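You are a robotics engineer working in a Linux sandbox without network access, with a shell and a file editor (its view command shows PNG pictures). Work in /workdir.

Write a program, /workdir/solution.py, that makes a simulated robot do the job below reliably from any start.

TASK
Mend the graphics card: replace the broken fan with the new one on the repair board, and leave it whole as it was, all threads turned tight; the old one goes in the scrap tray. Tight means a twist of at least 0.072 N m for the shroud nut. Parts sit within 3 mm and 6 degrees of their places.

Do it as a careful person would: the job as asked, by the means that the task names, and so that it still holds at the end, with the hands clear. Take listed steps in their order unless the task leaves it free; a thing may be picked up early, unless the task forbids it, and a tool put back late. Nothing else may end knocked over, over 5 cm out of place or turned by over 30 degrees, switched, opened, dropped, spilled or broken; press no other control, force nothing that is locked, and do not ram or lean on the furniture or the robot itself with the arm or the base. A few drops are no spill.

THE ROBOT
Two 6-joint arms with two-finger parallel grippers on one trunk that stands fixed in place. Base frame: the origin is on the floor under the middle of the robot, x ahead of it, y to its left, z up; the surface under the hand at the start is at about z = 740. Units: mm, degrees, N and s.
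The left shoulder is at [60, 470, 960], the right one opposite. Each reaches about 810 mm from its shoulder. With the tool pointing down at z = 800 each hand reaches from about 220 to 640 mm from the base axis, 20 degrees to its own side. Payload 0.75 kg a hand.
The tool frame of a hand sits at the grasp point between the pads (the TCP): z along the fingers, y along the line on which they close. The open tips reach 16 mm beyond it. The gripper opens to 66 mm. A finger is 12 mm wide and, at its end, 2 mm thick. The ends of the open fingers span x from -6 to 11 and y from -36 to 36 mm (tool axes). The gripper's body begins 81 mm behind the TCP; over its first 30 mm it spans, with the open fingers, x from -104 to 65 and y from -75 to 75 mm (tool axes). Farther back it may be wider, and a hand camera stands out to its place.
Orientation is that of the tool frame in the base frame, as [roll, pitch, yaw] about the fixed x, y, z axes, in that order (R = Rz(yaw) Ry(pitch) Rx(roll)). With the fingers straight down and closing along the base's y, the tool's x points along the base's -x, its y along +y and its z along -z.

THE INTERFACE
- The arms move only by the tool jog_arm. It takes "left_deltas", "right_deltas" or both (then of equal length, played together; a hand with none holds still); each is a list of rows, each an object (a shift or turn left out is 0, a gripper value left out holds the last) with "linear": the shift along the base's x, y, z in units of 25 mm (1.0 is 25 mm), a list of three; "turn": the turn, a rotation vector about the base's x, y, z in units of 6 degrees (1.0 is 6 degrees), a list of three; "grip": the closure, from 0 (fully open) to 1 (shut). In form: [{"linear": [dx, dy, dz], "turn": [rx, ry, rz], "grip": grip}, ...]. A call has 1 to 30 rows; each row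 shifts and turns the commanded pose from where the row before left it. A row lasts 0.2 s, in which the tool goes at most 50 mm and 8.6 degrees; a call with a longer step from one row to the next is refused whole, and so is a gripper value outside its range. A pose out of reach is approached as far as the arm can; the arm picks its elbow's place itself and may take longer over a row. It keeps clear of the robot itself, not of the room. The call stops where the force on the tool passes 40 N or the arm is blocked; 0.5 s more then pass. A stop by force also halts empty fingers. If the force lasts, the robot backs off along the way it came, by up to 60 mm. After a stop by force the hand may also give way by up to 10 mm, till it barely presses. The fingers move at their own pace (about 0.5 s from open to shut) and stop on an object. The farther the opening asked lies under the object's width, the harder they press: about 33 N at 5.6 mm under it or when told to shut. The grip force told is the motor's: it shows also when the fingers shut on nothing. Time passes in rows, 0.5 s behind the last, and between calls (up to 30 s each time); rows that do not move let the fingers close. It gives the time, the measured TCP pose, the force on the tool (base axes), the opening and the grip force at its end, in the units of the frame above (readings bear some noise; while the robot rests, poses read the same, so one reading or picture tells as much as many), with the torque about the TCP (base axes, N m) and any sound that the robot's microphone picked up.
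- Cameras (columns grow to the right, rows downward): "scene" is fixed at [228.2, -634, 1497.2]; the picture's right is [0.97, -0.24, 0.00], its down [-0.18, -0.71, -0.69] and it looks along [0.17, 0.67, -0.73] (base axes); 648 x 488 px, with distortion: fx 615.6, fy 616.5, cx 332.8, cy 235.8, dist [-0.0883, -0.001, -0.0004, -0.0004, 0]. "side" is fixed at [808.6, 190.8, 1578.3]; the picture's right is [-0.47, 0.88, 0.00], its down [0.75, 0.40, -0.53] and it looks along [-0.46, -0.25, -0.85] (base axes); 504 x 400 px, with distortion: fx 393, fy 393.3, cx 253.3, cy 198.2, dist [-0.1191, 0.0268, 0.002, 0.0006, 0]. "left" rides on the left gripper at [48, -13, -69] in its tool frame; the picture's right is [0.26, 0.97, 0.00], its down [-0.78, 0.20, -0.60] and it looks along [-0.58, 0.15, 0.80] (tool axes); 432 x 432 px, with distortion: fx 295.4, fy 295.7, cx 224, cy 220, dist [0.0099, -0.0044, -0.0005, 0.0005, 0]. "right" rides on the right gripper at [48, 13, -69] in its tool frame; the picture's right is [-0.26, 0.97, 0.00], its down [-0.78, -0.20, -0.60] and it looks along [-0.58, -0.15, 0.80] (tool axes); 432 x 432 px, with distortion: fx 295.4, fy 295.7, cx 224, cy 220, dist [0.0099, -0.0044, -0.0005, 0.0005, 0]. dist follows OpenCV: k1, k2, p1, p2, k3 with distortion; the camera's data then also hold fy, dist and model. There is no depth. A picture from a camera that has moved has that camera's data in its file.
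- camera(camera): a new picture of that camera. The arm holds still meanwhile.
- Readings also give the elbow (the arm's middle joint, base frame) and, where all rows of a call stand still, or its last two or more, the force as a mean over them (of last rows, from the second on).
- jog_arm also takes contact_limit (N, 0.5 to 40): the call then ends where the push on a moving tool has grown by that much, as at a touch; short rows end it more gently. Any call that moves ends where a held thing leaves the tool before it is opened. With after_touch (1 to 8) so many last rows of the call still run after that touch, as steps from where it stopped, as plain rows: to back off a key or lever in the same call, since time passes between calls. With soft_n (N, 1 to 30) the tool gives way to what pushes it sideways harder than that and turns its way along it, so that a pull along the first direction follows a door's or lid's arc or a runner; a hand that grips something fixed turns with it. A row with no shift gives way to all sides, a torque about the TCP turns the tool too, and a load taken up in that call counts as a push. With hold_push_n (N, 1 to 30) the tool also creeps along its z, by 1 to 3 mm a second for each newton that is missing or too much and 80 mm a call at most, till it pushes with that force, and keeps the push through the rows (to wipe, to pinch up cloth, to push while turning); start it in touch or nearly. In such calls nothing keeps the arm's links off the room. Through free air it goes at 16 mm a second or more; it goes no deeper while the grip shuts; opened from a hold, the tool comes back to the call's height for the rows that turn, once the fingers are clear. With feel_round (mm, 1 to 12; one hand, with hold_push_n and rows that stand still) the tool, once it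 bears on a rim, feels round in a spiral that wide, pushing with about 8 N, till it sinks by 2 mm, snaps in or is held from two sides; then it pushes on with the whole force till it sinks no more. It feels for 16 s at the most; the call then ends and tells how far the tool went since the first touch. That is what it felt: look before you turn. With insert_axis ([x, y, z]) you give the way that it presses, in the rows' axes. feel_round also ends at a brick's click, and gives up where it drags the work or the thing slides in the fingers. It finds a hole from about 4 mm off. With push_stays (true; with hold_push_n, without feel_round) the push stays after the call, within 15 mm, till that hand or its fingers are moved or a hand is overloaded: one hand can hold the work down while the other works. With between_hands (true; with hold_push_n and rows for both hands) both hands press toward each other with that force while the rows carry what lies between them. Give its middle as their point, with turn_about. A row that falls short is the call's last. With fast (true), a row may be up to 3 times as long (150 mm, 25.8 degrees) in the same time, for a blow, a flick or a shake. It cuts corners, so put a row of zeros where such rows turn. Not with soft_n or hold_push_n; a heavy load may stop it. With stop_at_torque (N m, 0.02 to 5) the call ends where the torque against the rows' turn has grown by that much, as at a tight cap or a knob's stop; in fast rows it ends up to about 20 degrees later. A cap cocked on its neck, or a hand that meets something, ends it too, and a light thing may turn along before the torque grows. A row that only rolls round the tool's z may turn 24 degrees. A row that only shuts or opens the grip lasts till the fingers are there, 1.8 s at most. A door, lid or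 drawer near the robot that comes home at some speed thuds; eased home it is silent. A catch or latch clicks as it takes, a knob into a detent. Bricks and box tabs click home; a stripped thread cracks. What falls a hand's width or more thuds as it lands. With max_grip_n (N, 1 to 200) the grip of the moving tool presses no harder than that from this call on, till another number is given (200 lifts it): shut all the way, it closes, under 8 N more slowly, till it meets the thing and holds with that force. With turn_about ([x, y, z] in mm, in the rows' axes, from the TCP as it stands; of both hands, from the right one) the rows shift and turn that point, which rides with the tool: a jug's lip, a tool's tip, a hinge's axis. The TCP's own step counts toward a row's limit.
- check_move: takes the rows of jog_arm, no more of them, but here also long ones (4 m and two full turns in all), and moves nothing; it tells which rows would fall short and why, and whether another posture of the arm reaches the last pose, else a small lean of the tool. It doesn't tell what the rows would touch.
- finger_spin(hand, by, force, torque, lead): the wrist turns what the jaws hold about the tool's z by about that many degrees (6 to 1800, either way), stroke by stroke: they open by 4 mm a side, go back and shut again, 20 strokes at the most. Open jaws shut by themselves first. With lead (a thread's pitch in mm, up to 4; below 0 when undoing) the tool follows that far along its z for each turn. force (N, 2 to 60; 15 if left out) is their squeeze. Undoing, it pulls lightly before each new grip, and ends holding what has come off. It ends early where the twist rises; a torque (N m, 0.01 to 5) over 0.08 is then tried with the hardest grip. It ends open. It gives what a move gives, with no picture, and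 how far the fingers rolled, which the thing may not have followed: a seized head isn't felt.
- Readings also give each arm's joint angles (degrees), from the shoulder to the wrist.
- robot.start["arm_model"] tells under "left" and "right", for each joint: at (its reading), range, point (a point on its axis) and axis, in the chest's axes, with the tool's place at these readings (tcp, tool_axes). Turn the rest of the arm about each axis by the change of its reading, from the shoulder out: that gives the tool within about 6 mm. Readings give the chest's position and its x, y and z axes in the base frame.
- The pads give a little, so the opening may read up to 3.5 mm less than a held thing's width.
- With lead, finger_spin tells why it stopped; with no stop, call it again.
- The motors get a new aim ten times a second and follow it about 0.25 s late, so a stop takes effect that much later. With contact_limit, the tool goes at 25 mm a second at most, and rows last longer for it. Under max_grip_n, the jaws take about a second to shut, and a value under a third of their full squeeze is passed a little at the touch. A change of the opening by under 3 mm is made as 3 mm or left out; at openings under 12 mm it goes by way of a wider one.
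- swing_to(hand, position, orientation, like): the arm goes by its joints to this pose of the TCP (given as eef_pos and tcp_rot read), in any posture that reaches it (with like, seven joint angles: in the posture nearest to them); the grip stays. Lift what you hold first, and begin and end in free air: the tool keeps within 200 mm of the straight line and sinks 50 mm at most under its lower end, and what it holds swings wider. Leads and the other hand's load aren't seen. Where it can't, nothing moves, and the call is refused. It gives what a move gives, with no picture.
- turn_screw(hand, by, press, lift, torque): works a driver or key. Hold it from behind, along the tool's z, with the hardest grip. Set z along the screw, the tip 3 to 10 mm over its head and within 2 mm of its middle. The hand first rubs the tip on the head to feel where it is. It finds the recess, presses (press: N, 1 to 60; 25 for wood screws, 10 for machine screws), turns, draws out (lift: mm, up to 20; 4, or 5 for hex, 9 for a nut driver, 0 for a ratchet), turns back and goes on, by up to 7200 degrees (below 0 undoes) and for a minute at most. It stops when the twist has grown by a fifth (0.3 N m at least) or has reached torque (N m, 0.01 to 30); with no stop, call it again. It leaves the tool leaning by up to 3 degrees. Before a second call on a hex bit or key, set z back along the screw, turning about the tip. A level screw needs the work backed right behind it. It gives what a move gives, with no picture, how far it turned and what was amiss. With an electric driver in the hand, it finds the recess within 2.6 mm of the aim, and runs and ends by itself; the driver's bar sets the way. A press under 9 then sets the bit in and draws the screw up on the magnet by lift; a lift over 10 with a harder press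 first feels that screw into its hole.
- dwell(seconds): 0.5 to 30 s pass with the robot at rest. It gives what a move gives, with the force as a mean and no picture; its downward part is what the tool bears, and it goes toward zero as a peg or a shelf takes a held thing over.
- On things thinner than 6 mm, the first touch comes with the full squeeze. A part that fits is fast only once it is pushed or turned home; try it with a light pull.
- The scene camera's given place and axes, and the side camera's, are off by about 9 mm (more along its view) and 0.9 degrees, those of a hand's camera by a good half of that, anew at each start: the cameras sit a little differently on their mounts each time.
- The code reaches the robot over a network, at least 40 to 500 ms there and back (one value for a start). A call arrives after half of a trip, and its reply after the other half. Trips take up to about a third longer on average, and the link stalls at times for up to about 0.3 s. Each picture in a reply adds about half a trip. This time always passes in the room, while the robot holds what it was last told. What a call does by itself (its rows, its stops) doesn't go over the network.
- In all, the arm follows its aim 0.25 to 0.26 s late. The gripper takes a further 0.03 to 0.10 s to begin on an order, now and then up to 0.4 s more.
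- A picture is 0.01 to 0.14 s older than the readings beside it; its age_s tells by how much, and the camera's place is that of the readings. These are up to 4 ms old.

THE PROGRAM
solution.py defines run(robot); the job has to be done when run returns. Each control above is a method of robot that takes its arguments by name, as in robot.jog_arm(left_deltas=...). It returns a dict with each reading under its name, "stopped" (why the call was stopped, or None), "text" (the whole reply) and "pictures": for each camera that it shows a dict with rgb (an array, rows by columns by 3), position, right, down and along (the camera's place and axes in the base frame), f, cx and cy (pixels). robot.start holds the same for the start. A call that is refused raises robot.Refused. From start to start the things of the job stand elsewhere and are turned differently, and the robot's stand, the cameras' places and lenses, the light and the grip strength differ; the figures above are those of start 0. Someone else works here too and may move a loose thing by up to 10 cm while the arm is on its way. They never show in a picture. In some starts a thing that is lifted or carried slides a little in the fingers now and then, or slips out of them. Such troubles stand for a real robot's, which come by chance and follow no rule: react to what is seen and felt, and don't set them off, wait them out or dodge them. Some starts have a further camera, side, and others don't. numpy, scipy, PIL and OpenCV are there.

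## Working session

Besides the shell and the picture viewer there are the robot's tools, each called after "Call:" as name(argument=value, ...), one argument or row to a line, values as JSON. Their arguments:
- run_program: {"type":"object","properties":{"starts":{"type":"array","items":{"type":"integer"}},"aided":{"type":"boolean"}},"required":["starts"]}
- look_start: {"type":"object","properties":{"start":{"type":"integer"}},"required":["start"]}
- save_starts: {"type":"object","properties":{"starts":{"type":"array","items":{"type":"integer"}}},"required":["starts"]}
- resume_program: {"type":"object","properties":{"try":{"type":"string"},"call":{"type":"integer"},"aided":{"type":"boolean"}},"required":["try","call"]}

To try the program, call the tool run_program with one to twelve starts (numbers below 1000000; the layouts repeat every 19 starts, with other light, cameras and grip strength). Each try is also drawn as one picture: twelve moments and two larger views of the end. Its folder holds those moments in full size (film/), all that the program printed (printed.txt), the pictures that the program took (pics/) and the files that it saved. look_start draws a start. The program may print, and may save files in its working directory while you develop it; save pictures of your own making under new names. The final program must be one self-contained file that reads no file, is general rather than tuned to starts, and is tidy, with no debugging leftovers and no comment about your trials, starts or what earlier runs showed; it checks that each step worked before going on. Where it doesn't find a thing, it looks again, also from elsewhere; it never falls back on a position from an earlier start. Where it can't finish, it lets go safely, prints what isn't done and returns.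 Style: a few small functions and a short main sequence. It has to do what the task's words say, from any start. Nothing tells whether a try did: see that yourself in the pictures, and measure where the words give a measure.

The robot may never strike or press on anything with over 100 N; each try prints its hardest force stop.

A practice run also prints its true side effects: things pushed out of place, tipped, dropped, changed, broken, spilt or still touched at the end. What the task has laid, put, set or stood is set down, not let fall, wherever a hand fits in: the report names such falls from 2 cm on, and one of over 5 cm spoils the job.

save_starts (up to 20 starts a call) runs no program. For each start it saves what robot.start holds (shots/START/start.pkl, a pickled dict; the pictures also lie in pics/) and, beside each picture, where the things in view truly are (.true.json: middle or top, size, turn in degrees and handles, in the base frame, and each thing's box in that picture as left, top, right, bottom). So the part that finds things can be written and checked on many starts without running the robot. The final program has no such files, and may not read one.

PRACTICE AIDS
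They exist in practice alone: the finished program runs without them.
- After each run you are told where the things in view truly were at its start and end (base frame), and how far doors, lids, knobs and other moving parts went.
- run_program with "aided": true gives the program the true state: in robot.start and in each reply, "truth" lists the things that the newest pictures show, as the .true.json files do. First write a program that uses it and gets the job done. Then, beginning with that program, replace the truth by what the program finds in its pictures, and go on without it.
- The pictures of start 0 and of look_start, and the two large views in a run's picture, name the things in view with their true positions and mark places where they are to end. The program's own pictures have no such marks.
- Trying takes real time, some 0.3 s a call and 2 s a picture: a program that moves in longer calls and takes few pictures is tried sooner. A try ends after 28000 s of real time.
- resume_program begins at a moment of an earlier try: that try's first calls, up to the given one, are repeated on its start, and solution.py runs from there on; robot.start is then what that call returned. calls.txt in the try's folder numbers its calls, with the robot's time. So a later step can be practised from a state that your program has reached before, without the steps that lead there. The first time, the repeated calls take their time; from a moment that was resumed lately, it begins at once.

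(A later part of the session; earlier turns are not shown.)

```bash
cd /workdir; cat dev/dbg.py; cat dev/mk.sh; cat dev/exp8.py; cat dev/t41.py; cat dev/t42.py; ls
```

```text
# ======================= DEV ONLY
import pickle, time, traceback, copy
np.set_printoptions(precision=2, suppress=True, linewidth=200)
LOG = []; STATE = []; GOS = []; SNAP = {}; ARMS = {}; JOB = []
VERBOSE = globals().get('VERBOSE', False); RESUME = globals().get('RESUME', None); STOP = globals().get('STOP', 99)
_lines = open('log.txt', 'w')
def note(*a):
    print(*a, file=_lines); _lines.flush()
_print = print
def say(*a):
    _print(*a); note(*a)
class Proxy:
    def __init__(s, robot):
        s._r = robot; s.start = robot.start; s.Refused = robot.Refused; s.n = 0; s.last = robot.start; s.truth = {}; s.t = 0; LOG.append(('start', {}, robot.start))
        s.now = robot.start
        if RESUME: s.start = pickle.load(open('/workdir/runs/%s/snap.pkl' % RESUME[0], 'rb'))[RESUME[-1]][1]
    def __getattr__(s, name):
        def f(**k):
            r = getattr(s._r, name)(**k); s.n += 1; LOG.append((name, k, r)); s.last = r; s.t = r.get('time') or s.t
            extra = [l[:160] for l in r['text'].split('\n') if not l.startswith(('time', 'left_', 'right_', 'chest', 'taken', 'left joints allow', 'right joints allow', 'stops so far'))]
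            if extra and name != 'check_move': note('  #', s.n, name, {a: b for a, b in k.items() if 'deltas' not in a and a not in ('position', 'orientation', 'like')}, extra)
            return r
        return f
_init = Arm.__init__
def init(s, *a, **k):
    _init(s, *a, **k); ARMS[s.side] = s
Arm.__init__ = init
THINGS = {}
_tinit = Thing.__init__
def tinit(s, *a, **k):
    _tinit(s, *a, **k); THINGS[s.name] = s
Thing.__init__ = tinit
def checkpoint(name):
    r = ARMS['left'].robot
    arms = {k: copy.deepcopy({a: (b.name if a == 'load' and b else b) for a, b in A.__dict__.items() if a != 'robot'}) for k, A in ARMS.items()}
    SNAP[name] = (r.n, r.start, arms, JOB[0].arm.side, {k: copy.deepcopy((t.pose, t.seat, t.lost)) for k, t in THINGS.items()})
    pickle.dump(SNAP, open('snap.pkl', 'wb'))
def restore(run, name):
    n, start, arms, side, things = pickle.load(open('/workdir/runs/%s/snap.pkl' % run, 'rb'))[name]
    robot = ARMS['left'].robot
    robot.n = n; robot.start = start; LOG[0] = ('start', {}, start); LOG.extend([('old', {}, {})] * n)
    for k, d in arms.items():
        A = ARMS[k]; A.__dict__.update(d)
        if A.load: A.load = THINGS[A.load]
    for k, v in things.items(): THINGS[k].pose, THINGS[k].seat, THINGS[k].lost = v
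    JOB[0].arm = ARMS[side]
def tr(name):
    name = {'new fan': 'fan', 'good fan': 'fan', 'shroud': 'fan shroud'}.get(name, 'shroud nut' if 'nut' in name else name)
    return [(*[int(v) for v in t['centre']], int(t['yaw']), t['tilt']) for t in ARMS['left'].robot.last.get('truth', []) if t['name'] == name and 'centre' in t]
def six(T): return np.r_[T[:3, 3], turn_of(T)]
def st(A, tag, name=None):
    name = name or (A.load.name if A.load else '')
    note(tag, A.side, '#', A.robot.n, 'load' if A.load else 'tool', six(A.held) if A.load else A.tool[:3, 3], 'roll %.1f' % A.rolled, 'w', A.width, 'z %.1f' % A.reading[2, 3], 'F', A.reply[A.side + '_ft_force'], A.reply[A.side + '_wrist_torque'][2], tr(name))
_go = Arm.go; MISS = []
def go(s, goal, *a, **k):
    n = s.robot.n; MISS.clear()
    try: r = _go(s, goal, *a, **k)
    except Mishap:
        note('  HELD', goal[:3, 3], a, *[m[:3] for m in MISS]); raise
    if VERBOSE or s.robot.n - n > 7: note('  go', s.side, goal[:3, 3], a, 'calls', s.robot.n - n, 'miss', gap(goal, s.tool), '#', s.robot.n)
    GOS.append((s.robot.n - n, a, k, gap(goal, s.tool), list(MISS), s.robot.n)); return r
Arm.go = go
_steer = Arm.steer
def steer(s, goal, step=30, free=True):
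    _steer(s, goal, step, free); MISS.append(gap(goal, s.tool))
    if not free: st(s, 'pressed')
Arm.steer = steer
_roll = Arm.roll_to
def roll(s, *a, **k):
    r = _roll(s, *a, **k)
    if s.width < 20: st(s, 'rolled', 'nut')
    return r
Arm.roll_to = roll
_pic = Arm.picture
def pic(s, *a, **k):
    STATE.append(dict(n=s.robot.n + 1, side=s.side, q=s.q.copy(), errors=s.errors.copy(), spread=s.spread.copy(), mount=s.mount.copy(), tool=s.tool, width=s.width, load=s.load and s.load.name, grasp=s.grasp, fits=[], things={k: t.pose for k, t in THINGS.items()}))
    p = _pic(s, *a, **k); p.n = s.robot.n
    cv2.imwrite('n%04d.jpg' % p.n, p.rgb[:, :, ::-1]); return p
Arm.picture = pic
_fit = fit
LASTFIT = []
def fit(*a, **k):
    r = _fit(*a, **k); LASTFIT.append(r[2:]); return r
_loc = Arm.locate
def loc(s, p, marks, *a, **k):
    T = s.tool; LASTFIT.clear(); r = _loc(s, p, marks, *a, **k)
    note('  locate', s.side, '#', s.robot.n, r, '%d %.2f' % max(LASTFIT), len(LASTFIT), 'jump', gap(s.tool, T)); STATE[-1]['located'] = s.tool; STATE[-1]['marks'] = [m.name for m in marks]; return r
Arm.locate = loc
_refit = Thing.refit
def refit(s, p, view, start, spread, *a, **k):
    T, share = _refit(s, p, view, start, spread, *a, **k); held = any(A.load is s for A in ARMS.values())
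    if share > 0.45 or held or max(spread) != 3 or spread[2] != 3: note('  held ' if held else '  refit', s.name, '#', getattr(p, 'n', ARMS['left'].robot.n), '%.2f' % share, 'by', six(inv(start) @ T), *(() if held else ('at', T[:3, 3])), tr(s.name))
    if STATE: STATE[-1]['fits'].append((s.name, view @ T, share))
    return T, share
Thing.refit = refit
_choose = Job.choose
def choose(s, thing, goals, most):
    r = _choose(s, thing, goals, most); note('  choose', thing.name, most, r and (r[0].side, *r[1:], 'cramped', s.cramped(thing.pose @ r[0].grip(thing, *r[1:]), thing))); return r
Job.choose = choose
_spot = Job.free_spot
def spot(s, thing, *a):
    r = _spot(s, thing, *a); note('  spot', thing.name, r[:2, 3]); return r
Job.free_spot = spot
_persist = Job.persist
COUNT = [0]
def persist(s, step, *things):
    JOB[:] = [s]; i = COUNT[0]; COUNT[0] += 1
    if RESUME and i < RESUME[1]: return True
    if RESUME and i == RESUME[1]:
        restore(RESUME[0], RESUME[2] if len(RESUME) > 2 else RESUME[1])
        if 'AFTER' in globals(): AFTER(s)
    if i >= STOP: return True
    checkpoint(i); note('STEP', i, step.__name__, *[t.name for t in things], '#', s.robot.n, 't', s.robot.t, 'cpu %.0f' % time.process_time())
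    return _persist(s, step, *things)
Job.persist = persist
def print(*a, **k):
    if k: return _print(*a, **k)
    say(*a, '#', ARMS['left'].robot.n)
_run = run
def run(robot):
    t = time.time(); c = time.process_time()
    try: _run(Proxy(robot))
    except Exception: say(traceback.format_exc())
    note('real %.0f cpu %.1f' % (time.time() - t, time.process_time() - c))
    pickle.dump((LOG, STATE), open('log.pkl', 'wb')); pickle.dump(GOS, open('gos.pkl', 'wb'))
#!/bin/bash
# usage: mk.sh ["RESUME=('020_start9',3)" ...]
cd /workdir; (cat dev/core.py dev/job.py; for a in "$@"; do echo "$a"; done; cat dev/dbg.py) > solution.py; python3 -m py_compile solution.py && python3 -m pyflakes solution.py 2>/dev/null | head
RES=[]; PR=[]
def truez(job):
    A=job.arm; r=A.robot.last; p=np.array(A.reading[:3,3])
    nuts=[t for t in r.get('truth',[]) if t['name']=='shroud nut' and 'centre' in t]
    t=min(nuts,key=lambda t:norm(np.array(t['centre'])-p)); sh=[t for t in r['truth'] if t['name']=='fan shroud'][0]
    return dict(z=t['centre'][2],tilt=t['tilt'],c=t['centre'],held=six(A.held),rz=A.reading[2,3],w=A.width,n=A.robot.n,grasp=A.grasp[:3,3].copy(),F=A.reply[A.side+'_ft_force'],card=sh['tilt'],sh=sh['centre'])
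_press=Job.press
def press(s,goal,depth):
    r=_press(s,goal,depth); PR.append(truez(s)); return r
Job.press=press
def trial(job,nut,bias):
    job.regain(nut); seat=nut.seat
    if not nut.seated:
        job.fetch(nut,nut.seat); PR.clear(); nut.seat=flat((*bias,0))@seat; ok=False
        try: job.start_nut(nut); ok=True
        finally:
            nut.seat=seat; RES.append((nut.name,bias,ok,list(PR))); pickle.dump(RES,open('res.pkl','wb'))
    job.reach_nut(nut); arm=job.arm; home=arm.rolled
    job.take_nut(nut,min(home+90,ROLL),67,2); arm.roll_to(home)
    arm.load, arm.grasp = nut, inv(downward((0, 0, 22), arm.yaw))
    job.lift_off(nut); job.park()
def run(robot):
    job = Job(robot); left, right = job.nuts
    for step,*things in [(job.prepare,), (job.survey,), (job.take_off, left), (job.take_off, right)]:
        if not job.persist(step,*things): return
    for nut,bias in ((right,(0,0)),(left,(0,0)),(left,(0,1.5)),(right,(0,1.5)),(right,(-1.5,0)),(left,(1.1,-1.1))):
        def T(nut): trial(job,nut,bias)
        if not job.persist(T,nut): return
    job.persist(job.withdraw)
import pickle,glob,sys,numpy as np
np.set_printoptions(precision=1,suppress=True,linewidth=200)
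for f in sorted(glob.glob('/workdir/runs/%s*/res.pkl'%sys.argv[1])):
    print(f.split('/')[-2])
    for name,bias,ok,P in pickle.load(open(f,'rb')):
        print(' ',name[:1],bias,'OK' if ok else 'FAIL','#',P[0]['n'] if P else '','top %.1f'%P[0]['held'][2] if P else '',' '.join('[%d/%d%s %.1f,%.1f s%.1f]'%(p['z'],p['tilt'],'C%d'%p['card'] if p['card'] else '',p['held'][0],abs(p['held'][1])-69,q['rz']-p['rz']) for q,p in zip(P[:1]+P,P)))
exec(open('/workdir/dev/lib.py').read())
run,a,b=sys.argv[1],int(sys.argv[2]),int(sys.argv[3])
LOG,STATE=load(run); S={s['n']:s for s in STATE}
np.set_printoptions(precision=1)
last=np.zeros(3)
for n in range(a,b+1):
    name,k,r=LOG[n]
    if name=='camera': side=k['camera']
    else: side='left' if 'left_deltas' in k or k.get('hand')=='left' else 'right'
    if name!='camera':
        p=np.array(r.get(side+'_eef_pos',[0,0,0]))
        rows=k.get(side+'_deltas',[]); lin=sum((np.array(x.get('linear',[0,0,0]))*25 for x in rows),np.zeros(3)); tn=sum((np.array(x.get('turn',[0,0,0]))*6 for x in rows),np.zeros(3))
        print(n,side[0],len(rows),lin,tn,'->',p,r[side+'_tcp_rot'],'F',r[side+'_ft_force'],r[side+'_wrist_torque'],'w',r[side+'_width'],[l for l in r['text'].split('\n') if 'sound' in l or 'hear' in l])
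        last=p; continue
    nuts=[t for t in r['truth'] if t['name']=='shroud nut' and 'centre' in t]
    t=min(nuts,key=lambda t:norm(np.array(t['centre'])-last)) if nuts else {}
    print(n,'   PIC nut',t.get('centre'),t.get('tilt'),t.get('yaw'),[(u['name'][:5],u['centre'],u['tilt'],u['yaw']) for u in r['truth'] if u['name'] in('fan shroud','graphics card') and 'centre' in u])
__pycache__
a.png
b.png
dev
m0.png
m12.png
m18.png
m6.png
pics
runs
shots
solution.py
start0
```

```bash
cd /workdir; ls runs | tail -12; python3 dev/t41.py 036; grep -n "HELD" runs/036*/log.txt | cut -c1-260
```

```text
034_start116
034_start117
034_start118
035_start11
036_start100
036_start11
036_start110
036_start114
036_start115
036_start116
036_start117
036_start118
036_start100
  r (0, 0) OK # 255 top 47.3 [806/1 3.9,-0.0 s0.0] [806/1 -0.5,-0.1 s0.0] [803/0 -0.6,-0.9 s3.2]
  l (0, 0) OK # 332 top 46.2 [806/0 5.5,-1.3 s0.0] [803/0 1.1,-0.5 s3.1]
  l (0, 1.5) OK # 405 top 46.8 [806/1 3.7,2.2 s0.0] [806/0 -0.5,1.4 s0.1] [805/2 1.2,-0.5 s1.6] [805/3 1.0,-0.2 s-0.2] [806/1 0.7,1.0 s-1.1] [804/1 0.9,0.4 s2.3]
  r (0, 1.5) OK # 493 top 47.2 [807/1 4.6,-2.6 s0.0] [804/0 0.4,-1.0 s2.9]
  r (-1.5, 0) OK # 566 top 48.1 [807/0 3.2,-1.1 s0.0] [803/0 -0.0,0.0 s3.0]
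  l (1.1, -1.1) OK # 670 top 46.7 [806/0 4.8,-0.3 s0.0] [804/0 0.7,-0.8 s2.8]
036_start11
  r (0, 0) OK # 259 top 46.4 [806/1 4.8,-0.1 s0.0] [806/1 -0.0,0.7 s0.2] [803/0 0.5,-0.7 s2.8]
  l (0, 0) OK # 340 top 46.1 [806/0 4.4,-0.9 s0.0] [803/0 0.8,-0.7 s3.1]
  l (0, 1.5) OK # 411 top 45.9 [807/1 4.3,1.5 s0.0] [806/1 1.0,1.1 s0.5] [806/1 0.2,2.3 s0.2] [806/1 0.3,0.8 s0.1] [806/1 0.8,2.1 s0.2] [806/1 -0.9,1.3 s0.0] [806/1 0.3,0.7 s0.4] [806/1 -0.3,2.7 s-0.1] [806/1 -0.4,0.4 s0.1] [806/1 2.0,1.3 s0.1] [806/1 -1.5,2.8 s0.3] [803/0 0.5,-0.9 s2.6]
  r (0, 1.5) OK # 566 top 46.6 [806/1 4.2,-1.9 s0.0] [803/0 1.1,-1.8 s3.3]
  r (0, 1.5) FAIL # 665 top 47.9 [810/2C2 3.9,-3.0 s0.0] [809/2C2 1.6,-0.3 s-0.2] [809/2C2 1.7,-0.9 s-0.1] [809/2C2 1.5,-1.7 s0.0] [809/2C2 1.7,-2.3 s0.3] [809/2C2 1.3,-2.9 s0.1] [809/2C2 1.6,-2.8 s0.8] [809/2C2 1.9,-3.3 s0.0] [809/2C2 -0.3,-1.7 s0.4] [810/2C2 2.4,-3.8 s0.4] [809/2C2 0.1,-4.1 s0.6] [809/2C2 2.1,-4.3 s0.3] [809/2C2 2.7,-6.9 s1.8]
  r (0, 1.5) FAIL #   
  r (0, 1.5) OK # 875 top 46.2 [813/3C2 4.1,-1.4 s0.0] [812/6C2 -0.1,-2.3 s0.7] [813/5C2 -0.6,-2.4 s-0.1] [809/2C2 0.0,-1.1 s2.9]
  r (-1.5, 0) OK # 952 top 46.2 [812/1C2 1.9,0.1 s0.0] [812/1C2 -0.9,-1.9 s0.4] [812/2C2 -0.7,-2.5 s-0.2] [812/2C2 -1.5,-0.9 s-0.4] [810/2C2 -0.0,-1.3 s2.8]
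  r (-1.5, 0) FAIL #   
  r (-1.5, 0) FAIL #   
036_start110
  r (0, 0) OK # 259 top 47.1 [806/1 4.1,-0.2 s0.0] [804/0 -0.9,-0.8 s2.8]
  l (0, 0) OK # 338 top 47.0 [806/0 4.0,0.1 s0.0] [803/0 -0.4,0.4 s3.0]
  l (0, 1.5) OK # 415 top 47.0 [806/0 3.9,3.2 s0.0] [806/1 0.3,2.1 s0.3] [806/1 0.5,1.7 s-0.1] [803/0 -0.1,0.0 s3.1]
  r (0, 1.5) OK # 502 top 47.2 [807/1 3.4,-0.9 s0.0] [804/0 -0.3,-0.9 s2.9]
  r (-1.5, 0) OK # 585 top 47.2 [806/1 3.0,-0.5 s0.0] [803/0 -0.9,-0.5 s2.8]
  l (1.1, -1.1) OK # 661 top 46.6 [806/1 5.2,-0.9 s0.0] [806/1 2.0,-2.2 s-0.4] [806/1 1.8,-2.6 s0.0] [806/2 2.7,-4.5 s-0.2] [806/3 0.6,-1.9 s0.4] [803/0 -0.6,-0.6 s1.9]
036_start114
  r (0, 0) OK # 249 top 47.9 [807/0 4.5,-0.6 s0.0] [803/0 -0.4,-0.7 s3.0]
  l (0, 0) OK # 321 top 47.1 [806/1 4.3,-0.8 s0.0] [804/0 0.1,-0.6 s2.7]
  l (0, 1.5) OK # 398 top 46.3 [806/0 4.9,1.2 s0.0] [807/0 0.4,0.9 s0.1] [806/1 0.1,1.1 s0.1] [806/1 1.0,0.4 s0.2] [806/1 0.7,1.7 s0.1] [806/1 -0.3,2.0 s0.4] [806/0 1.7,-0.2 s0.2] [806/2 -0.1,1.0 s0.2] [804/4 -0.2,-1.3 s1.9]
  r (0, 1.5) OK # 502 top 47.8 [806/1 5.0,-1.7 s0.0] [803/0 -0.7,0.3 s2.6]
  r (-1.5, 0) OK # 570 top 48.5 [807/0 3.7,-0.1 s0.0] [803/0 -0.9,-0.6 s3.1]
  l (1.1, -1.1) OK # 650 top 46.9 [806/0 5.0,-0.9 s0.0] [806/2 1.8,-2.7 s0.0] [803/0 0.4,0.0 s2.9]
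036_start115
  r (0, 0) OK # 264 top 47.7 [806/1 4.2,-0.5 s0.0] [803/0 0.1,-0.8 s3.0]
  l (0, 0) OK # 343 top 47.7 [807/0 4.7,-0.1 s0.0] [806/1 0.5,-0.2 s0.4] [803/0 0.3,0.6 s2.3]
  l (0, 1.5) OK # 421 top 47.2 [806/1 5.2,1.2 s0.0] [806/1 1.1,1.5 s0.1] [804/0 0.4,0.9 s2.9]
  r (0, 1.5) OK # 499 top 47.2 [806/1 4.3,-1.5 s0.0] [803/0 0.4,-0.8 s2.8]
  r (-1.5, 0) OK # 574 top 48.4 [806/0 2.3,0.2 s0.0] [804/0 0.3,-0.8 s2.6]
  l (1.1, -1.1) OK # 651 top 46.8 [806/0 5.1,-0.4 s0.0] [807/0 2.1,-2.0 s0.1] [807/1 1.6,-2.0 s-0.2] [806/0 2.0,-3.6 s0.3] [803/0 1.3,-0.3 s2.8]
036_start116
  r (0, 0) OK # 272 top 47.0 [806/1 3.9,-0.0 s0.0] [803/0 0.2,-1.4 s2.7]
  l (0, 0) OK # 351 top 46.6 [806/1 4.0,0.1 s0.0] [803/0 -0.6,1.8 s2.9]
  l (0, 1.5) OK # 436 top 46.6 [806/1 2.7,1.0 s0.0] [803/0 -0.8,2.1 s2.8]
  r (0, 1.5) OK # 511 top 46.8 [806/0 4.4,-1.6 s0.0] [803/0 0.2,-1.8 s2.7]
  r (-1.5, 0) OK # 585 top 47.3 [806/1 1.9,-0.2 s0.0] [803/0 -0.9,-0.1 s1.0] [803/3 0.1,-1.7 s1.8]
  l (1.1, -1.1) OK # 670 top 46.5 [806/1 4.9,-0.2 s0.0] [806/1 1.8,0.6 s0.2] [806/1 1.8,0.4 s0.1] [806/2 2.0,-0.9 s0.3] [806/2 3.4,1.6 s0.2] [806/2 0.1,-0.5 s0.1] [806/1 1.7,0.1 s0.7] [806/0 1.9,1.5 s0.5] [807/1 0.5,-0.8 s-0.1] [806/1 3.4,2.1 s0.3] [804/1C1 -0.4,1.4 s2.8]
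036_start117
  r (0, 0) OK # 263 top 47.9 [807/0 4.7,-0.5 s0.0] [803/0 -0.0,-0.9 s3.1]
  l (0, 0) OK # 342 top 45.5 [807/1 2.7,0.8 s0.0] [807/1 -0.1,0.4 s-0.2] [804/0 0.5,0.2 s2.9]
  l (0, 1.5) OK # 424 top 47.0 [806/1 4.1,1.8 s0.0] [806/1 0.5,1.5 s0.1] [806/1 1.3,1.3 s0.1] [803/0 0.3,-0.3 s3.1]
  r (0, 1.5) OK # 506 top 47.8 [807/0 4.6,-1.3 s0.0] [806/0 0.4,-2.2 s0.0] [803/0 0.5,-1.1 s2.8]
  r (-1.5, 0) OK # 646 top 46.5 [807/1 2.3,-0.1 s0.0] [803/0 0.5,-1.7 s3.0]
  l (1.1, -1.1) FAIL # 763 top 46.4 [807/1 5.7,-1.0 s0.0] [806/1 1.9,-0.7 s0.3] [807/1 2.6,-1.8 s0.0] [807/1 2.5,-2.3 s0.1] [807/1 1.8,-1.0 s-0.1] [807/1 1.4,-1.9 s0.1] [807/1 3.8,-2.9 s-0.4] [807/1 1.4,-0.1 s0.2] [807/1 2.2,-1.7 s0.2] [807/1 2.7,-2.6 s0.0] [807/1 1.3,-0.9 s-0.1] [807/1 3.8,-3.9 s-0.2] [807/1 2.9,-0.4 s0.1]
  l (1.1, -1.1) OK # 862 top 46.8 [807/0 5.8,-1.8 s0.0] [806/0 0.3,-1.3 s0.3] [806/1 0.4,-1.3 s0.3] [807/1 2.4,-3.2 s-0.6] [807/1 2.9,-2.5 s0.1] [806/1 0.1,-1.5 s0.7] [807/1 0.2,-2.0 s-0.7] [805/1 -0.1,-1.5 s2.1]
036_start118
  r (0, 0) OK # 270 top 47.8 [807/1 5.2,0.2 s0.0] [803/0 0.5,-0.0 s2.9]
  l (0, 0) OK # 353 top 47.5 [806/1 3.4,0.3 s0.0] [803/0 0.9,-0.5 s2.9]
  l (0, 1.5) FAIL # 425 top 46.1 [806/1 3.9,1.5 s0.0] [803/0 0.8,1.5 s0.0] [806/1 1.1,1.3 s-0.3] [807/1 1.0,0.5 s0.0] [806/1 2.0,2.2 s0.5] [806/1 0.7,0.5 s0.2] [806/1 2.1,0.0 s0.1] [807/1 1.0,1.7 s-0.3] [804/3 1.4,-1.3 s2.2] [806/1 2.2,1.3 s-1.5] [806/2 -0.9,2.6 s0.0] [804/0 1.5,-1.5 s3.0] [806/2 1.3,3.1 s-3.0]
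  l (0, 1.5) OK # 518 top 47.3 [806/1 5.0,0.9 s0.0] [806/1 0.8,0.7 s0.2] [803/0 1.1,-0.3 s3.0]
  r (0, 1.5) OK # 605 top 47.6 [807/0 4.0,-1.7 s0.0] [806/1 1.1,-0.8 s0.1] [807/0 0.4,-0.8 s0.1] [803/0 1.3,1.1 s3.2]
  r (-1.5, 0) OK # 696 top 47.6 [807/0 3.0,1.6 s0.0] [807/1 0.2,3.1 s-0.1] [804/1C1 1.2,0.9 s2.3]
  l (1.1, -1.1) OK # 786 top 48.6 [807/0 5.1,-0.5 s0.0] [803/0 0.8,-0.2 s3.0]
runs/036_start100/log.txt:349:  HELD [ 1.45 76.41 71.02] (1, 2) [-4.93 -5.09  0.51]
runs/036_start11/log.txt:241:  HELD [ 1.01 77.25 71.91] (1, 2) [-7.57  1.52 -8.19]
runs/036_start11/log.txt:302:  HELD [  1.31 -75.31  72.06] (1, 2) [-1.73  6.76  3.17]
runs/036_start11/log.txt:502:  HELD [  3.39 -64.93  77.54] (1.2, 5) [0.72 4.71 0.68] [0.18 4.68 1.43] [-0.64  4.44  1.6 ] [-0.93  4.05  1.32]
runs/036_start11/log.txt:640:  HELD [ -0.62 -68.35  84.62] (3, 25) [-5.52 -6.1   0.7 ] [-5.71 -6.02  0.01] [-5.92 -5.41  1.19] [-5.92 -5.1   1.48]
runs/036_start11/log.txt:669:  HELD [ -0.32 -68.43  86.71] (3, 25) [-4.88 -3.41  0.78] [-6.97 -2.77 -0.03] [-6.08 -2.99  1.88] [-5.07 -3.1   1.59]
runs/036_start11/log.txt:703:  HELD [  2.1  -67.66  78.03] (0.5, 2) [-3.92 -2.45 -2.83] [-4.22 -1.85 -2.44] [-4.11 -1.65 -2.54] [-4.31 -1.35 -2.34]
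runs/036_start11/log.txt:706:  HELD [  6.52 -66.47  88.53] (3, 6) [7.13 2.41 0.67] [7.93 2.4  3.27] [8.83 2.2  2.77] [7.33 2.9  0.37]
runs/036_start11/log.txt:738:  HELD [  2.47 -67.    75.53] (0.5, 2) [-2.43 -0.31 -3.42] [-2.64  0.19 -3.23] [-2.54  0.1  -3.23] [-2.53 -0.11 -3.12]
runs/036_start117/log.txt:250:  HELD [  1.37 -76.88  74.94] (1, 2) [-1.13  4.12  1.1 ]
```

```bash
cd /workdir; python3 dev/t42.py 036_start11 466 490 | cut -c1-260
```

```text
466 l 4 [0. 0. 0.] [-0.1 -0.9 89.4] -> [297.7  56.1 810.9] [-178.4, -2.8, 82.5] F [-2.0, 5.7, 9.8] [-0.23, -0.07, -0.07] w 10.6 []
467 l 4 [ 3.3  3.4 14.2] [-0.1 -0.2 -0.9] -> [297.7  59.5 811.9] [-178.0, -3.4, 82.4] F [3.4, -5.5, -5.5] [0.05, 0.11, -0.01] w 8.0 []
468 l 4 [ 0.6 -3.   1.5] [-0.7 -0.3  0. ] -> [297.7  59.4 811.8] [-178.1, -3.3, 82.4] F [-1.8, 3.6, -5.8] [-0.21, 0.06, -0.02] w 8.0 []
469 l 4 [-0.3 -0.9  1.5] [-0.1 -0.   0. ] -> [297.9  59.  812.4] [-178.1, -3.3, 82.4] F [-2.4, 6.3, -6.2] [-0.09, 0.05, -0.02] w 8.0 []
470 l 3 [ 0.2 -1.6  1.3] [-0.3 -0.2  0. ] -> [297.9  58.9 812.5] [-178.1, -3.3, 82.4] F [-3.2, 6.4, -6.1] [-0.24, 0.06, -0.03] w 8.0 []
471 l 3 [-0.  -1.2  1.2] [-0.2 -0.1  0. ] -> [298.1  58.8 812.7] [-178.1, -3.3, 82.4] F [-0.4, 1.9, -5.9] [0.27, 0.18, -0.12] w 8.0 []
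472 l 3 [-0.2 -1.1  1.1] [-0.2 -0.1 -0. ] -> [298.2  58.7 812.9] [-178.1, -3.2, 82.4] F [-2.3, 6.4, -5.8] [0.12, 0.06, -0.1] w 8.0 []
473 l 3 [-0.1 -0.9  1. ] [-0.1 -0.2 -0. ] -> [298.1  58.5 813.9] [-178.3, -3.4, 82.5] F [-1.7, 6.0, -5.0] [0.26, 0.18, -0.07] w 8.0 []
474 l 3 [-0.5 -0.3 -0. ] [-0.1  0.  -0.3] -> [298.2  58.4 814. ] [-178.3, -3.4, 82.5] F [-2.1, 7.3, -3.4] [0.17, 0.18, -0.08] w 8.0 []
475 l 3 [-1.5  1.1 -1.5] [0.1 0.2 0. ] -> [298.3  58.4 814.1] [-178.3, -3.3, 82.5] F [-0.3, 4.4, -3.4] [0.1, 0.07, -0.05] w 8.0 []
476 l 3 [ 0.9 -2.9  0.9] [-0.4 -0.1  0.1] -> [298.3  58.3 814.1] [-178.4, -3.2, 82.5] F [-1.2, 6.5, -4.3] [0.07, 0.18, -0.08] w 8.0 []
477 l 3 [-1.2  0.8 -7.3] [0.6 0.5 0. ] -> [298.4  58.3 814.2] [-178.4, -3.2, 82.5] F [-8.5, 20.1, -1.0] [-0.22, -0.16, -0.13] w 8.0 []
478 l 3 [-0.3 -0.8  0.2] [-0.1  0.   0. ] -> [298.5  58.3 814.3] [-178.2, -3.0, 82.6] F [-7.2, 18.5, 1.5] [0.01, -0.26, -0.15] w 8.0 []
479 l 3 [ 0.2  0.2 -2.4] [ 0.3 -0.1 -0.1] -> [298.5  58.2 814.3] [-178.2, -3.0, 82.7] F [-7.6, 19.1, 3.4] [0.03, 0.02, -0.12] w 8.0 []
480    PIC nut [294.0, 39.0, 806.0] 1 -167.0 [('fan s', [294.0, -30.0, 785.0], 1, -90.0), ('graph', [290.0, -28.0, 779.0], 1, -90.0)]
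481 l 5 [ 0.1 -1.5 17.7] [-0.9 -0.5 -0.2] -> [305.3  54.4 827.9] [-179.4, -1.9, 83.1] F [-2.3, 2.5, -1.1] [-0.21, -0.07, 0.0] w 0.0 []
482 l 1 [0. 0. 0.] [0. 0. 0.] -> [309.3  56.2 827.7] [-179.4, -1.8, 83.4] F [3.2, -3.1, -0.2] [0.22, 0.04, -0.02] w 14.1 []
483 l 3 [ 5.8 -1.1 26.6] [-1.3 -0.7  0.3] -> [309.3  55.5 842.1] [-179.2, -1.8, 83.3] F [1.1, -1.2, -5.6] [-0.13, -0.13, -0.01] w 14.1 []
484 l 0 [0. 0. 0.] [0. 0. 0.] -> [307.9  47.9 852.7] [179.9, -0.7, 82.9] F [1.3, -1.7, -4.9] [-0.19, -0.11, -0.01] w 14.1 []
485 l 1 [0. 0. 0.] [-0.   0.   0.5] -> [308.2  46.8 854.5] [179.9, -0.6, 83.4] F [2.7, -3.3, -4.6] [-0.01, -0.09, -0.04] w 14.1 []
486 l 1 [0. 0. 0.] [0. 0. 0.] -> [308.   46.7 854.5] [-180.0, -0.5, 83.5] F [2.1, -4.5, -3.6] [-0.01, -0.07, -0.03] w 66.1 []
487 l 4 [ -3.6  36.2 106.2] [-1.6 -0.4 -0.4] -> [305.8  78.3 961.5] [179.3, 1.3, 83.5] F [0.3, -1.2, -3.7] [-0.05, -0.16, -0.01] w 66.1 []
488 l 2 [ -1.    7.6 -25.5] [ 3.7  1.7 -0.1] -> [304.6  83.7 953. ] [180.0, -0.2, 83.0] F [0.0, -0.1, 2.3] [-0.18, -0.05, 0.01] w 66.1 []
489    PIC nut [293.0, 40.0, 803.0] 0 110.0 [('fan s', [292.0, -30.0, 783.0], 0, -90.0), ('graph', [289.0, -28.0, 777.0], 0, -90.0)]
490 l 4 [-41.8 -16.5 -94.6] [-0.   0.3  0.2] -> [265.4  71.9 858.9] [-179.3, -0.7, 83.1] F [0.3, -0.3, 2.4] [0.17, 0.0, -0.03] w 66.1 []
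```

```bash
cd /workdir; sed -n 225,310p runs/036_start11/log.txt | cut -c1-240; python3 dev/t42.py 036_start11 455 467 | cut -c1-260
```

```text
pressed left # 444 load [-1.49 72.01 44.87  0.1   0.01 -0.1 ] roll 35.8 w 14.4 z 815.4 F [-3.2, 6.7, 12.5] 0.05 [(291, 45, 806, -164, 1), (368, -98, 758, -107, 0)]
  held  left nut # 445 0.73 by [ 0.08 -0.01  0.04 -0.05 -0.33  0.  ] [(291, 45, 806, -164, 1), (368, -98, 758, -107, 0)]
  locate left # 445 True 60 0.98 1 jump [-0.05 -0.18  0.14 -0.   -0.   -0.  ]
pressed left # 446 load [-0.07 68.44 45.36  0.01  0.19  0.19] roll 35.9 w 14.4 z 815.7 F [-3.8, 7.0, 2.7] 0.05 [(292, 42, 806, -164, 1), (368, -98, 758, -107, 0)]
pressed left # 447 load [ 0.33 68.02 42.46 -0.21  0.01  0.09] roll 36.0 w 14.4 z 812.8 F [-0.7, 0.7, 5.7] 0.0 [(293, 41, 803, -164, 0), (368, -98, 758, -107, 0)]
  held  left nut # 448 0.54 by [0.02 0.05 0.11 1.   0.01 0.  ] [(293, 41, 803, -164, 0), (368, -98, 758, -107, 0)]
  locate left # 448 True 62 1.00 1 jump [ 0.14  0.04 -0.39  0.03  0.01  0.01]
  locate left # 452 True 99 0.95 1 jump [ 0.04 -0.08 -0.1   0.   -0.02 -0.05]
  refit left nut # 452 0.61 by [-0.07  0.26  0.32 -0.6  -0.4   0.  ] at [ 0.43 68.38 42.52] [(293, 41, 803, -164, 0), (368, -98, 758, -107, 0)]
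  locate left # 457 True 110 0.96 1 jump [-0.1  -0.17  0.1  -0.04 -0.    0.  ]
  locate left # 459 True 94 0.94 1 jump [ 0.05  0.24 -0.16  0.02  0.02  0.01]
rolled left # 466 tool [ 1.01 77.25 62.91] roll 37.0 w 10.6 z 810.9 F [-2.0, 5.7, 9.8] -0.07 [(293, 41, 803, -164, 0), (368, -98, 758, -107, 0)]
  go left [ 1.01 77.25 66.91] (1, 2) calls 13 miss [-0.81 -2.14  0.62 -0.22 -0.17 -0.21] # 479
  held  left nut # 480 0.04 by [ 0.02 -0.56  0.35  0.97  0.02  0.  ] [(294, 39, 806, -167, 1), (368, -98, 758, -107, 0)]
  refit shroud # 480 0.50 by [ 0.84 -0.38  1.87  0.5   0.38 -0.22] at [ 0.84 -0.38 29.87] [(294, -30, 785, -90, 1)]
  # 481 jog_arm {} ['stopped in row 5 (left hand): the held thing left the tool; the commanded pose is now the measured one']
  HELD [ 1.01 77.25 71.91] (1, 2) [-7.57  1.52 -8.19]
the left arm was held up # 481
rolled left # 485 tool [ 11.33  68.37 106.94] roll 36.7 w 14.1 z 854.5 F [2.7, -3.3, -4.6] -0.04 [(293, 40, 803, 110, 0), (368, -99, 758, -107, 0)]
  refit toppled nut # 489 0.62 by [ 1.33 -0.55  1.18 -0.15 -0.07  1.22] at [-30.72  88.75   1.18] [(293, 40, 803, 110, 0), (368, -99, 758, -107, 0)]
  refit toppled nut # 489 0.50 by [0.11 0.51 1.08 0.33 0.01 0.24] at [31.51 88.94  1.08] [(293, 40, 803, 110, 0), (368, -99, 758, -107, 0)]
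  refit toppled nut # 489 0.52 by [ 0.51 -0.19  0.02 -0.05  0.19 -0.13] at [ 37.47 -86.27   0.02] [(293, 40, 803, 110, 0), (368, -99, 758, -107, 0)]
  refit toppled nut # 491 0.68 by [-0.51 -0.12  2.47  0.43  0.04  2.39] at [-30.78  89.27   3.65] [(293, 40, 803, 110, 0), (368, -99, 758, -107, 0)]
  refit toppled nut # 494 0.68 by [ 2.03 -0.7   1.17  0.12 -0.05  0.67] at [-30.96  91.08   1.17] [(293, 40, 803, 110, 0), (368, -99, 758, -107, 0)]
  refit toppled nut # 494 0.62 by [-1.72  0.15  1.64  0.03 -0.07 -0.84] at [31.15 91.28  1.64] [(293, 40, 803, 110, 0), (368, -99, 758, -107, 0)]
  refit toppled nut # 496 0.56 by [1.49 0.08 2.27 0.47 0.13 2.31] at [-31.06  89.59   3.44] [(293, 40, 803, 110, 0), (368, -99, 758, -107, 0)]
  refit toppled nut # 498 0.62 by [-2.88 -0.26 -0.76  0.41 -0.24 -1.84] at [31.87 88.48  0.88] [(293, 40, 803, 110, 0), (368, -99, 758, -107, 0)]
  refit left nut # 501 0.50 by [ 0.03  1.17  0.09 -0.17 -0.01 -0.  ] at [ 2.03 67.17  0.09] [(293, 40, 803, 110, 0), (368, -99, 758, -107, 0)]
  refit left nut # 501 1.00 by [-0.88  0.23  0.11 -0.04 -0.15 -0.  ] at [ 0.12 69.23 46.11] [(293, 40, 803, 110, 0), (368, -99, 758, -107, 0)]
  refit left nut # 503 0.57 by [-0.18 -0.63 -1.18 -0.41  0.36 -0.  ] at [-0.06 68.61 44.94] [(293, 40, 803, 110, 0), (368, -99, 758, -107, 0)]
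  locate left # 506 True 108 0.96 1 jump [0.85 1.42 0.14 0.02 0.01 0.03]
  locate left # 510 True 93 0.94 1 jump [ 0.01  0.25  0.05 -0.01 -0.01  0.02]
rolled left # 517 tool [ 0.8  67.62 66.97] roll 36.5 w 14.4 z 814.5 F [3.3, -3.7, -0.3] -0.09 [(293, 41, 804, 110, 0), (368, -99, 758, -107, 0)]
  held  left nut # 519 0.56 by [ 0.21  2.49 -0.91  1.44  0.11  0.  ] [(293, 40, 808, 110, 1), (368, -99, 758, -107, 0)]
  refit shroud # 519 0.74 by [-0.14  0.42 -0.37  0.05  0.07 -0.05] at [-0.14  0.42 27.63] [(292, -29, 783, -90, 0)]
  held  left nut # 523 0.62 by [ 0.14 -0.28 -0.55  0.03 -0.    0.  ] [(293, 40, 812, 109, 0), (368, -99, 758, -107, 0)]
  refit shroud # 523 0.76 by [-0.04  0.31  0.04  0.04  0.05 -0.11] at [-0.04  0.31 28.04] [(292, -29, 783, -90, 0)]
  spot left nut [75. 70.]
  held  left nut # 525 0.73 by [ 0.24 -0.25 -0.34 -0.19 -0.07  0.  ] [(292, 40, 822, 109, 0), (368, -99, 758, -107, 0)]
  locate left # 525 True 68 0.99 1 jump [-0.06 -0.16  0.2  -0.03 -0.    0.08]
  held  left nut # 531 0.55 by [ 0.   -0.18  0.16 -0.64 -0.05  0.  ] [(368, 43, 791, 109, 0), (368, -99, 758, -107, 0)]
  locate left # 531 False 4 1.00 1 jump [0. 0. 0. 0. 0. 0.]
  held  left nut # 533 0.54 by [-0.02 -0.11  0.04 -0.33 -0.09  0.  ] [(366, 41, 769, 109, 0), (368, -99, 758, -107, 0)]
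  locate left # 533 False 0 0.00 7 jump [0. 0. 0. 0. 0. 0.]
pressed left # 534 load [74.96 68.78 -1.68  0.02  0.02 -0.79] roll 43.7 w 14.4 z 769.0 F [-5.9, 6.7, 8.0] 0.05 [(366, 41, 758, 109, 1), (368, -99, 758, -107, 0)]
  locate left # 538 False 2 1.00 1 jump [0. 0. 0. 0. 0. 0.]
  refit left nut # 538 0.70 by [-0.26  0.31 -0.91 -1.51 -1.13  0.  ] at [74.7  69.1  -2.59] [(366, 41, 758, 109, 0), (368, -99, 758, -107, 0)]
STEP 7 T right nut # 540 t 640.2 cpu 50
  choose right nut 16 ('right', 0, 0, 0, 'cramped', np.int64(0))
  choose right nut 32 ('right', 0, 0, 0, 'cramped', np.int64(0))
  locate right # 545 False 12 1.00 1 jump [0. 0. 0. 0. 0. 0.]
  refit right nut # 545 0.70 by [ 0.29 -0.84 -0.64 -0.09 -0.    0.  ] at [ 75.48 -70.31  -2.7 ] [(366, 41, 758, 109, 0), (368, -99, 758, -107, 0)]
  locate right # 548 False 0 0.00 7 jump [0. 0. 0. 0. 0. 0.]
  refit right nut # 548 0.69 by [-0.06  0.41 -0.23 -0.03 -0.04  0.  ] at [ 75.43 -69.91  -2.94] [(366, 41, 758, 109, 0), (368, -99, 758, -107, 0)]
  locate right # 550 False 0 0.00 7 jump [0. 0. 0. 0. 0. 0.]
  refit right nut # 550 0.67 by [-0.18  0.19  0.38  0.13 -0.02 -0.  ] at [ 75.25 -69.7   -2.57] [(366, 41, 758, 109, 0), (368, -99, 758, -107, 0)]
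  held  right nut # 552 0.57 by [ 0.35  0.19  0.27  0.04  0.09 -0.  ] [(366, 41, 758, 109, 0), (368, -98, 758, -107, 0)]
  held  right nut # 555 0.57 by [-0.1   0.12 -0.12 -0.09 -0.06  0.  ] [(366, 41, 758, 109, 0), (367, -98, 792, -107, 1)]
  locate right # 555 False 4 1.00 1 jump [0. 0. 0. 0. 0. 0.]
  held  right nut # 561 0.64 by [ 0.13  0.34  0.17  0.94 -0.31 -0.01] [(366, 41, 758, 109, 0), (293, -99, 822, -105, 1)]
  locate right # 561 True 68 0.99 1 jump [ 0.81  0.34 -0.03 -0.02 -0.01  0.03]
  held  right nut # 563 0.51 by [-0.1  -0.06 -0.02 -0.24 -0.   -0.  ] [(366, 41, 758, 109, 0), (296, -98, 815, -105, 1)]
  locate right # 563 True 68 0.99 1 jump [-0.13  0.31  0.14  0.01 -0.01  0.05]
pressed right # 565 load [  4.36 -67.05  46.44   0.13  -0.07  -0.12] roll -29.2 w 14.4 z 816.9 F [-0.8, -2.4, 12.4] -0.04 [(366, 41, 758, 109, 0), (296, -97, 806, -106, 1)]
  held  right nut # 566 0.37 by [-0.05 -0.02 -0.02 -0.53  0.07 -0.  ] [(366, 41, 758, 109, 0), (296, -97, 806, -106, 1)]
  locate right # 566 True 66 0.99 1 jump [-0.12 -0.05  0.19 -0.02  0.    0.01]
  held  right nut # 568 0.49 by [-0.02  0.07 -0.05  0.16  0.04  0.  ] [(366, 41, 758, 109, 0), (293, -97, 813, -105, 1)]
  locate right # 568 True 65 0.98 1 jump [-0.07 -0.05 -0.15 -0.02  0.02  0.  ]
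pressed right # 572 load [  0.7  -67.27  43.02   0.08  -0.39  -0.05] roll -28.6 w 14.4 z 813.6 F [0.9, -0.2, 6.9] -0.02 [(366, 41, 758, 109, 0), (293, -98, 803, -106, 0)]
  held  right nut # 573 0.31 by [ 0.2  -0.05  0.08 -0.43  0.04 -0.  ] [(366, 41, 758, 109, 0), (293, -98, 803, -106, 0)]
  locate right # 573 True 63 0.98 1 jump [ 0.36  0.09  0.02  0.01 -0.   -0.01]
  locate right # 577 True 101 0.95 1 jump [-0.11  0.26 -0.16  0.    0.03  0.01]
  refit right nut # 577 0.54 by [ 0.22 -0.26  0.4  -0.21 -0.25 -0.  ] at [  1.27 -67.44  43.44] [(366, 41, 758, 109, 0), (293, -98, 803, -106, 0)]
  locate right # 582 True 108 0.96 1 jump [-0.27 -0.21 -0.15 -0.03  0.02  0.02]
  locate right # 585 True 100 0.95 1 jump [ 0.15  0.31  0.06  0.02 -0.02  0.05]
rolled right # 594 tool [  1.31 -75.31  68.06] roll -27.6 w 12.2 z 814.6 F [-3.8, -8.3, 6.9] -0.18 [(366, 41, 758, 109, 0), (294, -97, 803, -105, 0)]
  # 595 jog_arm {} ['stopped in row 3 (right hand): the held thing left the tool; the commanded pose is now the measured one']
  HELD [  1.31 -75.31  72.06] (1, 2) [-1.73  6.76  3.17]
the right arm was held up # 595
rolled right # 599 tool [  0.66 -86.98 100.04] roll -30.0 w 14.1 z 846.4 F [0.4, 1.0, -5.2] 0.05 [(366, 41, 758, 109, 0), (294, -97, 803, -106, 0)]
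  refit toppled nut # 602 0.54 by [-1.57  0.06  0.12 -0.37 -0.22 -1.99] at [ 32.92 -88.43   0.12] [(366, 41, 758, 109, 0), (294, -97, 803, -106, 0)]
  refit toppled nut # 602 0.49 by [-1.3   0.24  0.94  0.19 -0.08  1.78] at [-28.6  -88.75   0.94] [(366, 41, 758, 109, 0), (294, -97, 803, -106, 0)]
  refit toppled nut # 602 0.46 by [-0.48 -1.23  1.01 -0.22 -0.1   1.38] at [-33.17  86.03   1.01] [(366, 41, 758, 109, 0), (294, -97, 803, -106, 0)]
  refit right nut # 605 0.47 by [-1.48 -1.49  0.06 -1.46  1.23  0.  ] at [  2.52 -68.49   0.06] [(366, 41, 758, 109, 0), (294, -97, 803, -106, 0)]
  refit right nut # 605 0.96 by [-0.99 -0.63  0.68 -2.29  1.75  0.  ] at [  1.01 -69.63  46.68] [(366, 41, 758, 109, 0), (294, -97, 803, -106, 0)]
  refit toppled nut # 605 0.46 by [ 0.53  0.74 -0.74  0.08  0.17 -0.68] at [-34.6   86.31  -0.74] [(366, 41, 758, 109, 0), (294, -97, 803, -106, 0)]
455 l 1 [0. 0. 0.] [0. 0. 0.] -> [295.   43.6 842.4] [-178.6, -0.6, 83.4] F [-0.2, 1.0, -3.3] [-0.13, -0.12, -0.05] w 28.5 []
456 l 2 [ 2.6  4.4 17.8] [ 0.7 -0.6  0.2] -> [296.4  47.2 857.9] [-178.8, -1.5, 83.6] F [1.5, -1.2, -4.6] [-0.17, -0.06, 0.04] w 28.5 []
457    PIC nut [293.0, 41.0, 803.0] 0 -164.0 [('fan s', [293.0, -28.0, 783.0], 0, -90.0), ('graph', [289.0, -27.0, 777.0], 0, -90.0)]
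458 l 4 [ -2.6   4.5 -43.6] [ 1.8  0.9 -0.3] -> [296.8  47.3 832.3] [-178.9, -1.6, 83.6] F [0.4, -0.8, 3.1] [0.13, 0.13, 0.05] w 28.5 []
459    PIC nut [293.0, 41.0, 803.0] 0 -164.0 [('fan s', [293.0, -28.0, 783.0], 0, -90.0), ('graph', [289.0, -27.0, 777.0], 0, -90.0)]
460 l 1 [0. 0. 0.] [0. 0. 0.] -> [296.8  47.3 832.2] [-178.9, -1.6, 83.6] F [0.2, 0.2, 2.4] [0.16, 0.17, 0.02] w 28.5 []
461 l 4 [ 0.8 -3.5  8.8] [-0.8 -0.3  0.2] -> [296.7  49.2 830.8] [-179.0, -1.9, 83.5] F [-2.5, 4.6, -2.5] [-0.17, -0.02, 0.01] w 28.5 []
462 l 4 [0. 0. 0.] [ -0.    0.5 -90. ] -> [297.  48. 832.] [-178.2, 1.1, -5.9] F [-2.3, 4.5, -1.2] [-0.17, -0.08, 0.0] w 28.5 []
463 l 6 [ -1.9   2.9 -26.5] [0.7 0.4 0.5] -> [297.2  47.9 815.1] [-178.2, 1.0, -6.0] F [0.4, -1.5, 3.9] [0.15, 0.1, -0.02] w 28.5 []
464 l 1 [0. 0. 0.] [0. 0. 0.] -> [297.2  47.8 814. ] [-178.4, 0.8, -5.9] F [2.4, -3.1, 7.2] [0.16, 0.15, 0.04] w 14.4 []
465 l 2 [ 1.5 -1.   3.6] [-0.4 -0.5  0. ] -> [297.2  47.7 814. ] [-178.4, 0.8, -5.9] F [-1.1, 1.8, 5.2] [-0.15, -0.07, 0.06] w 14.4 []
466 l 4 [0. 0. 0.] [-0.1 -0.9 89.4] -> [297.7  56.1 810.9] [-178.4, -2.8, 82.5] F [-2.0, 5.7, 9.8] [-0.23, -0.07, -0.07] w 10.6 []
467 l 4 [ 3.3  3.4 14.2] [-0.1 -0.2 -0.9] -> [297.7  59.5 811.9] [-178.0, -3.4, 82.4] F [3.4, -5.5, -5.5] [0.05, 0.11, -0.01] w 8.0 []
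```

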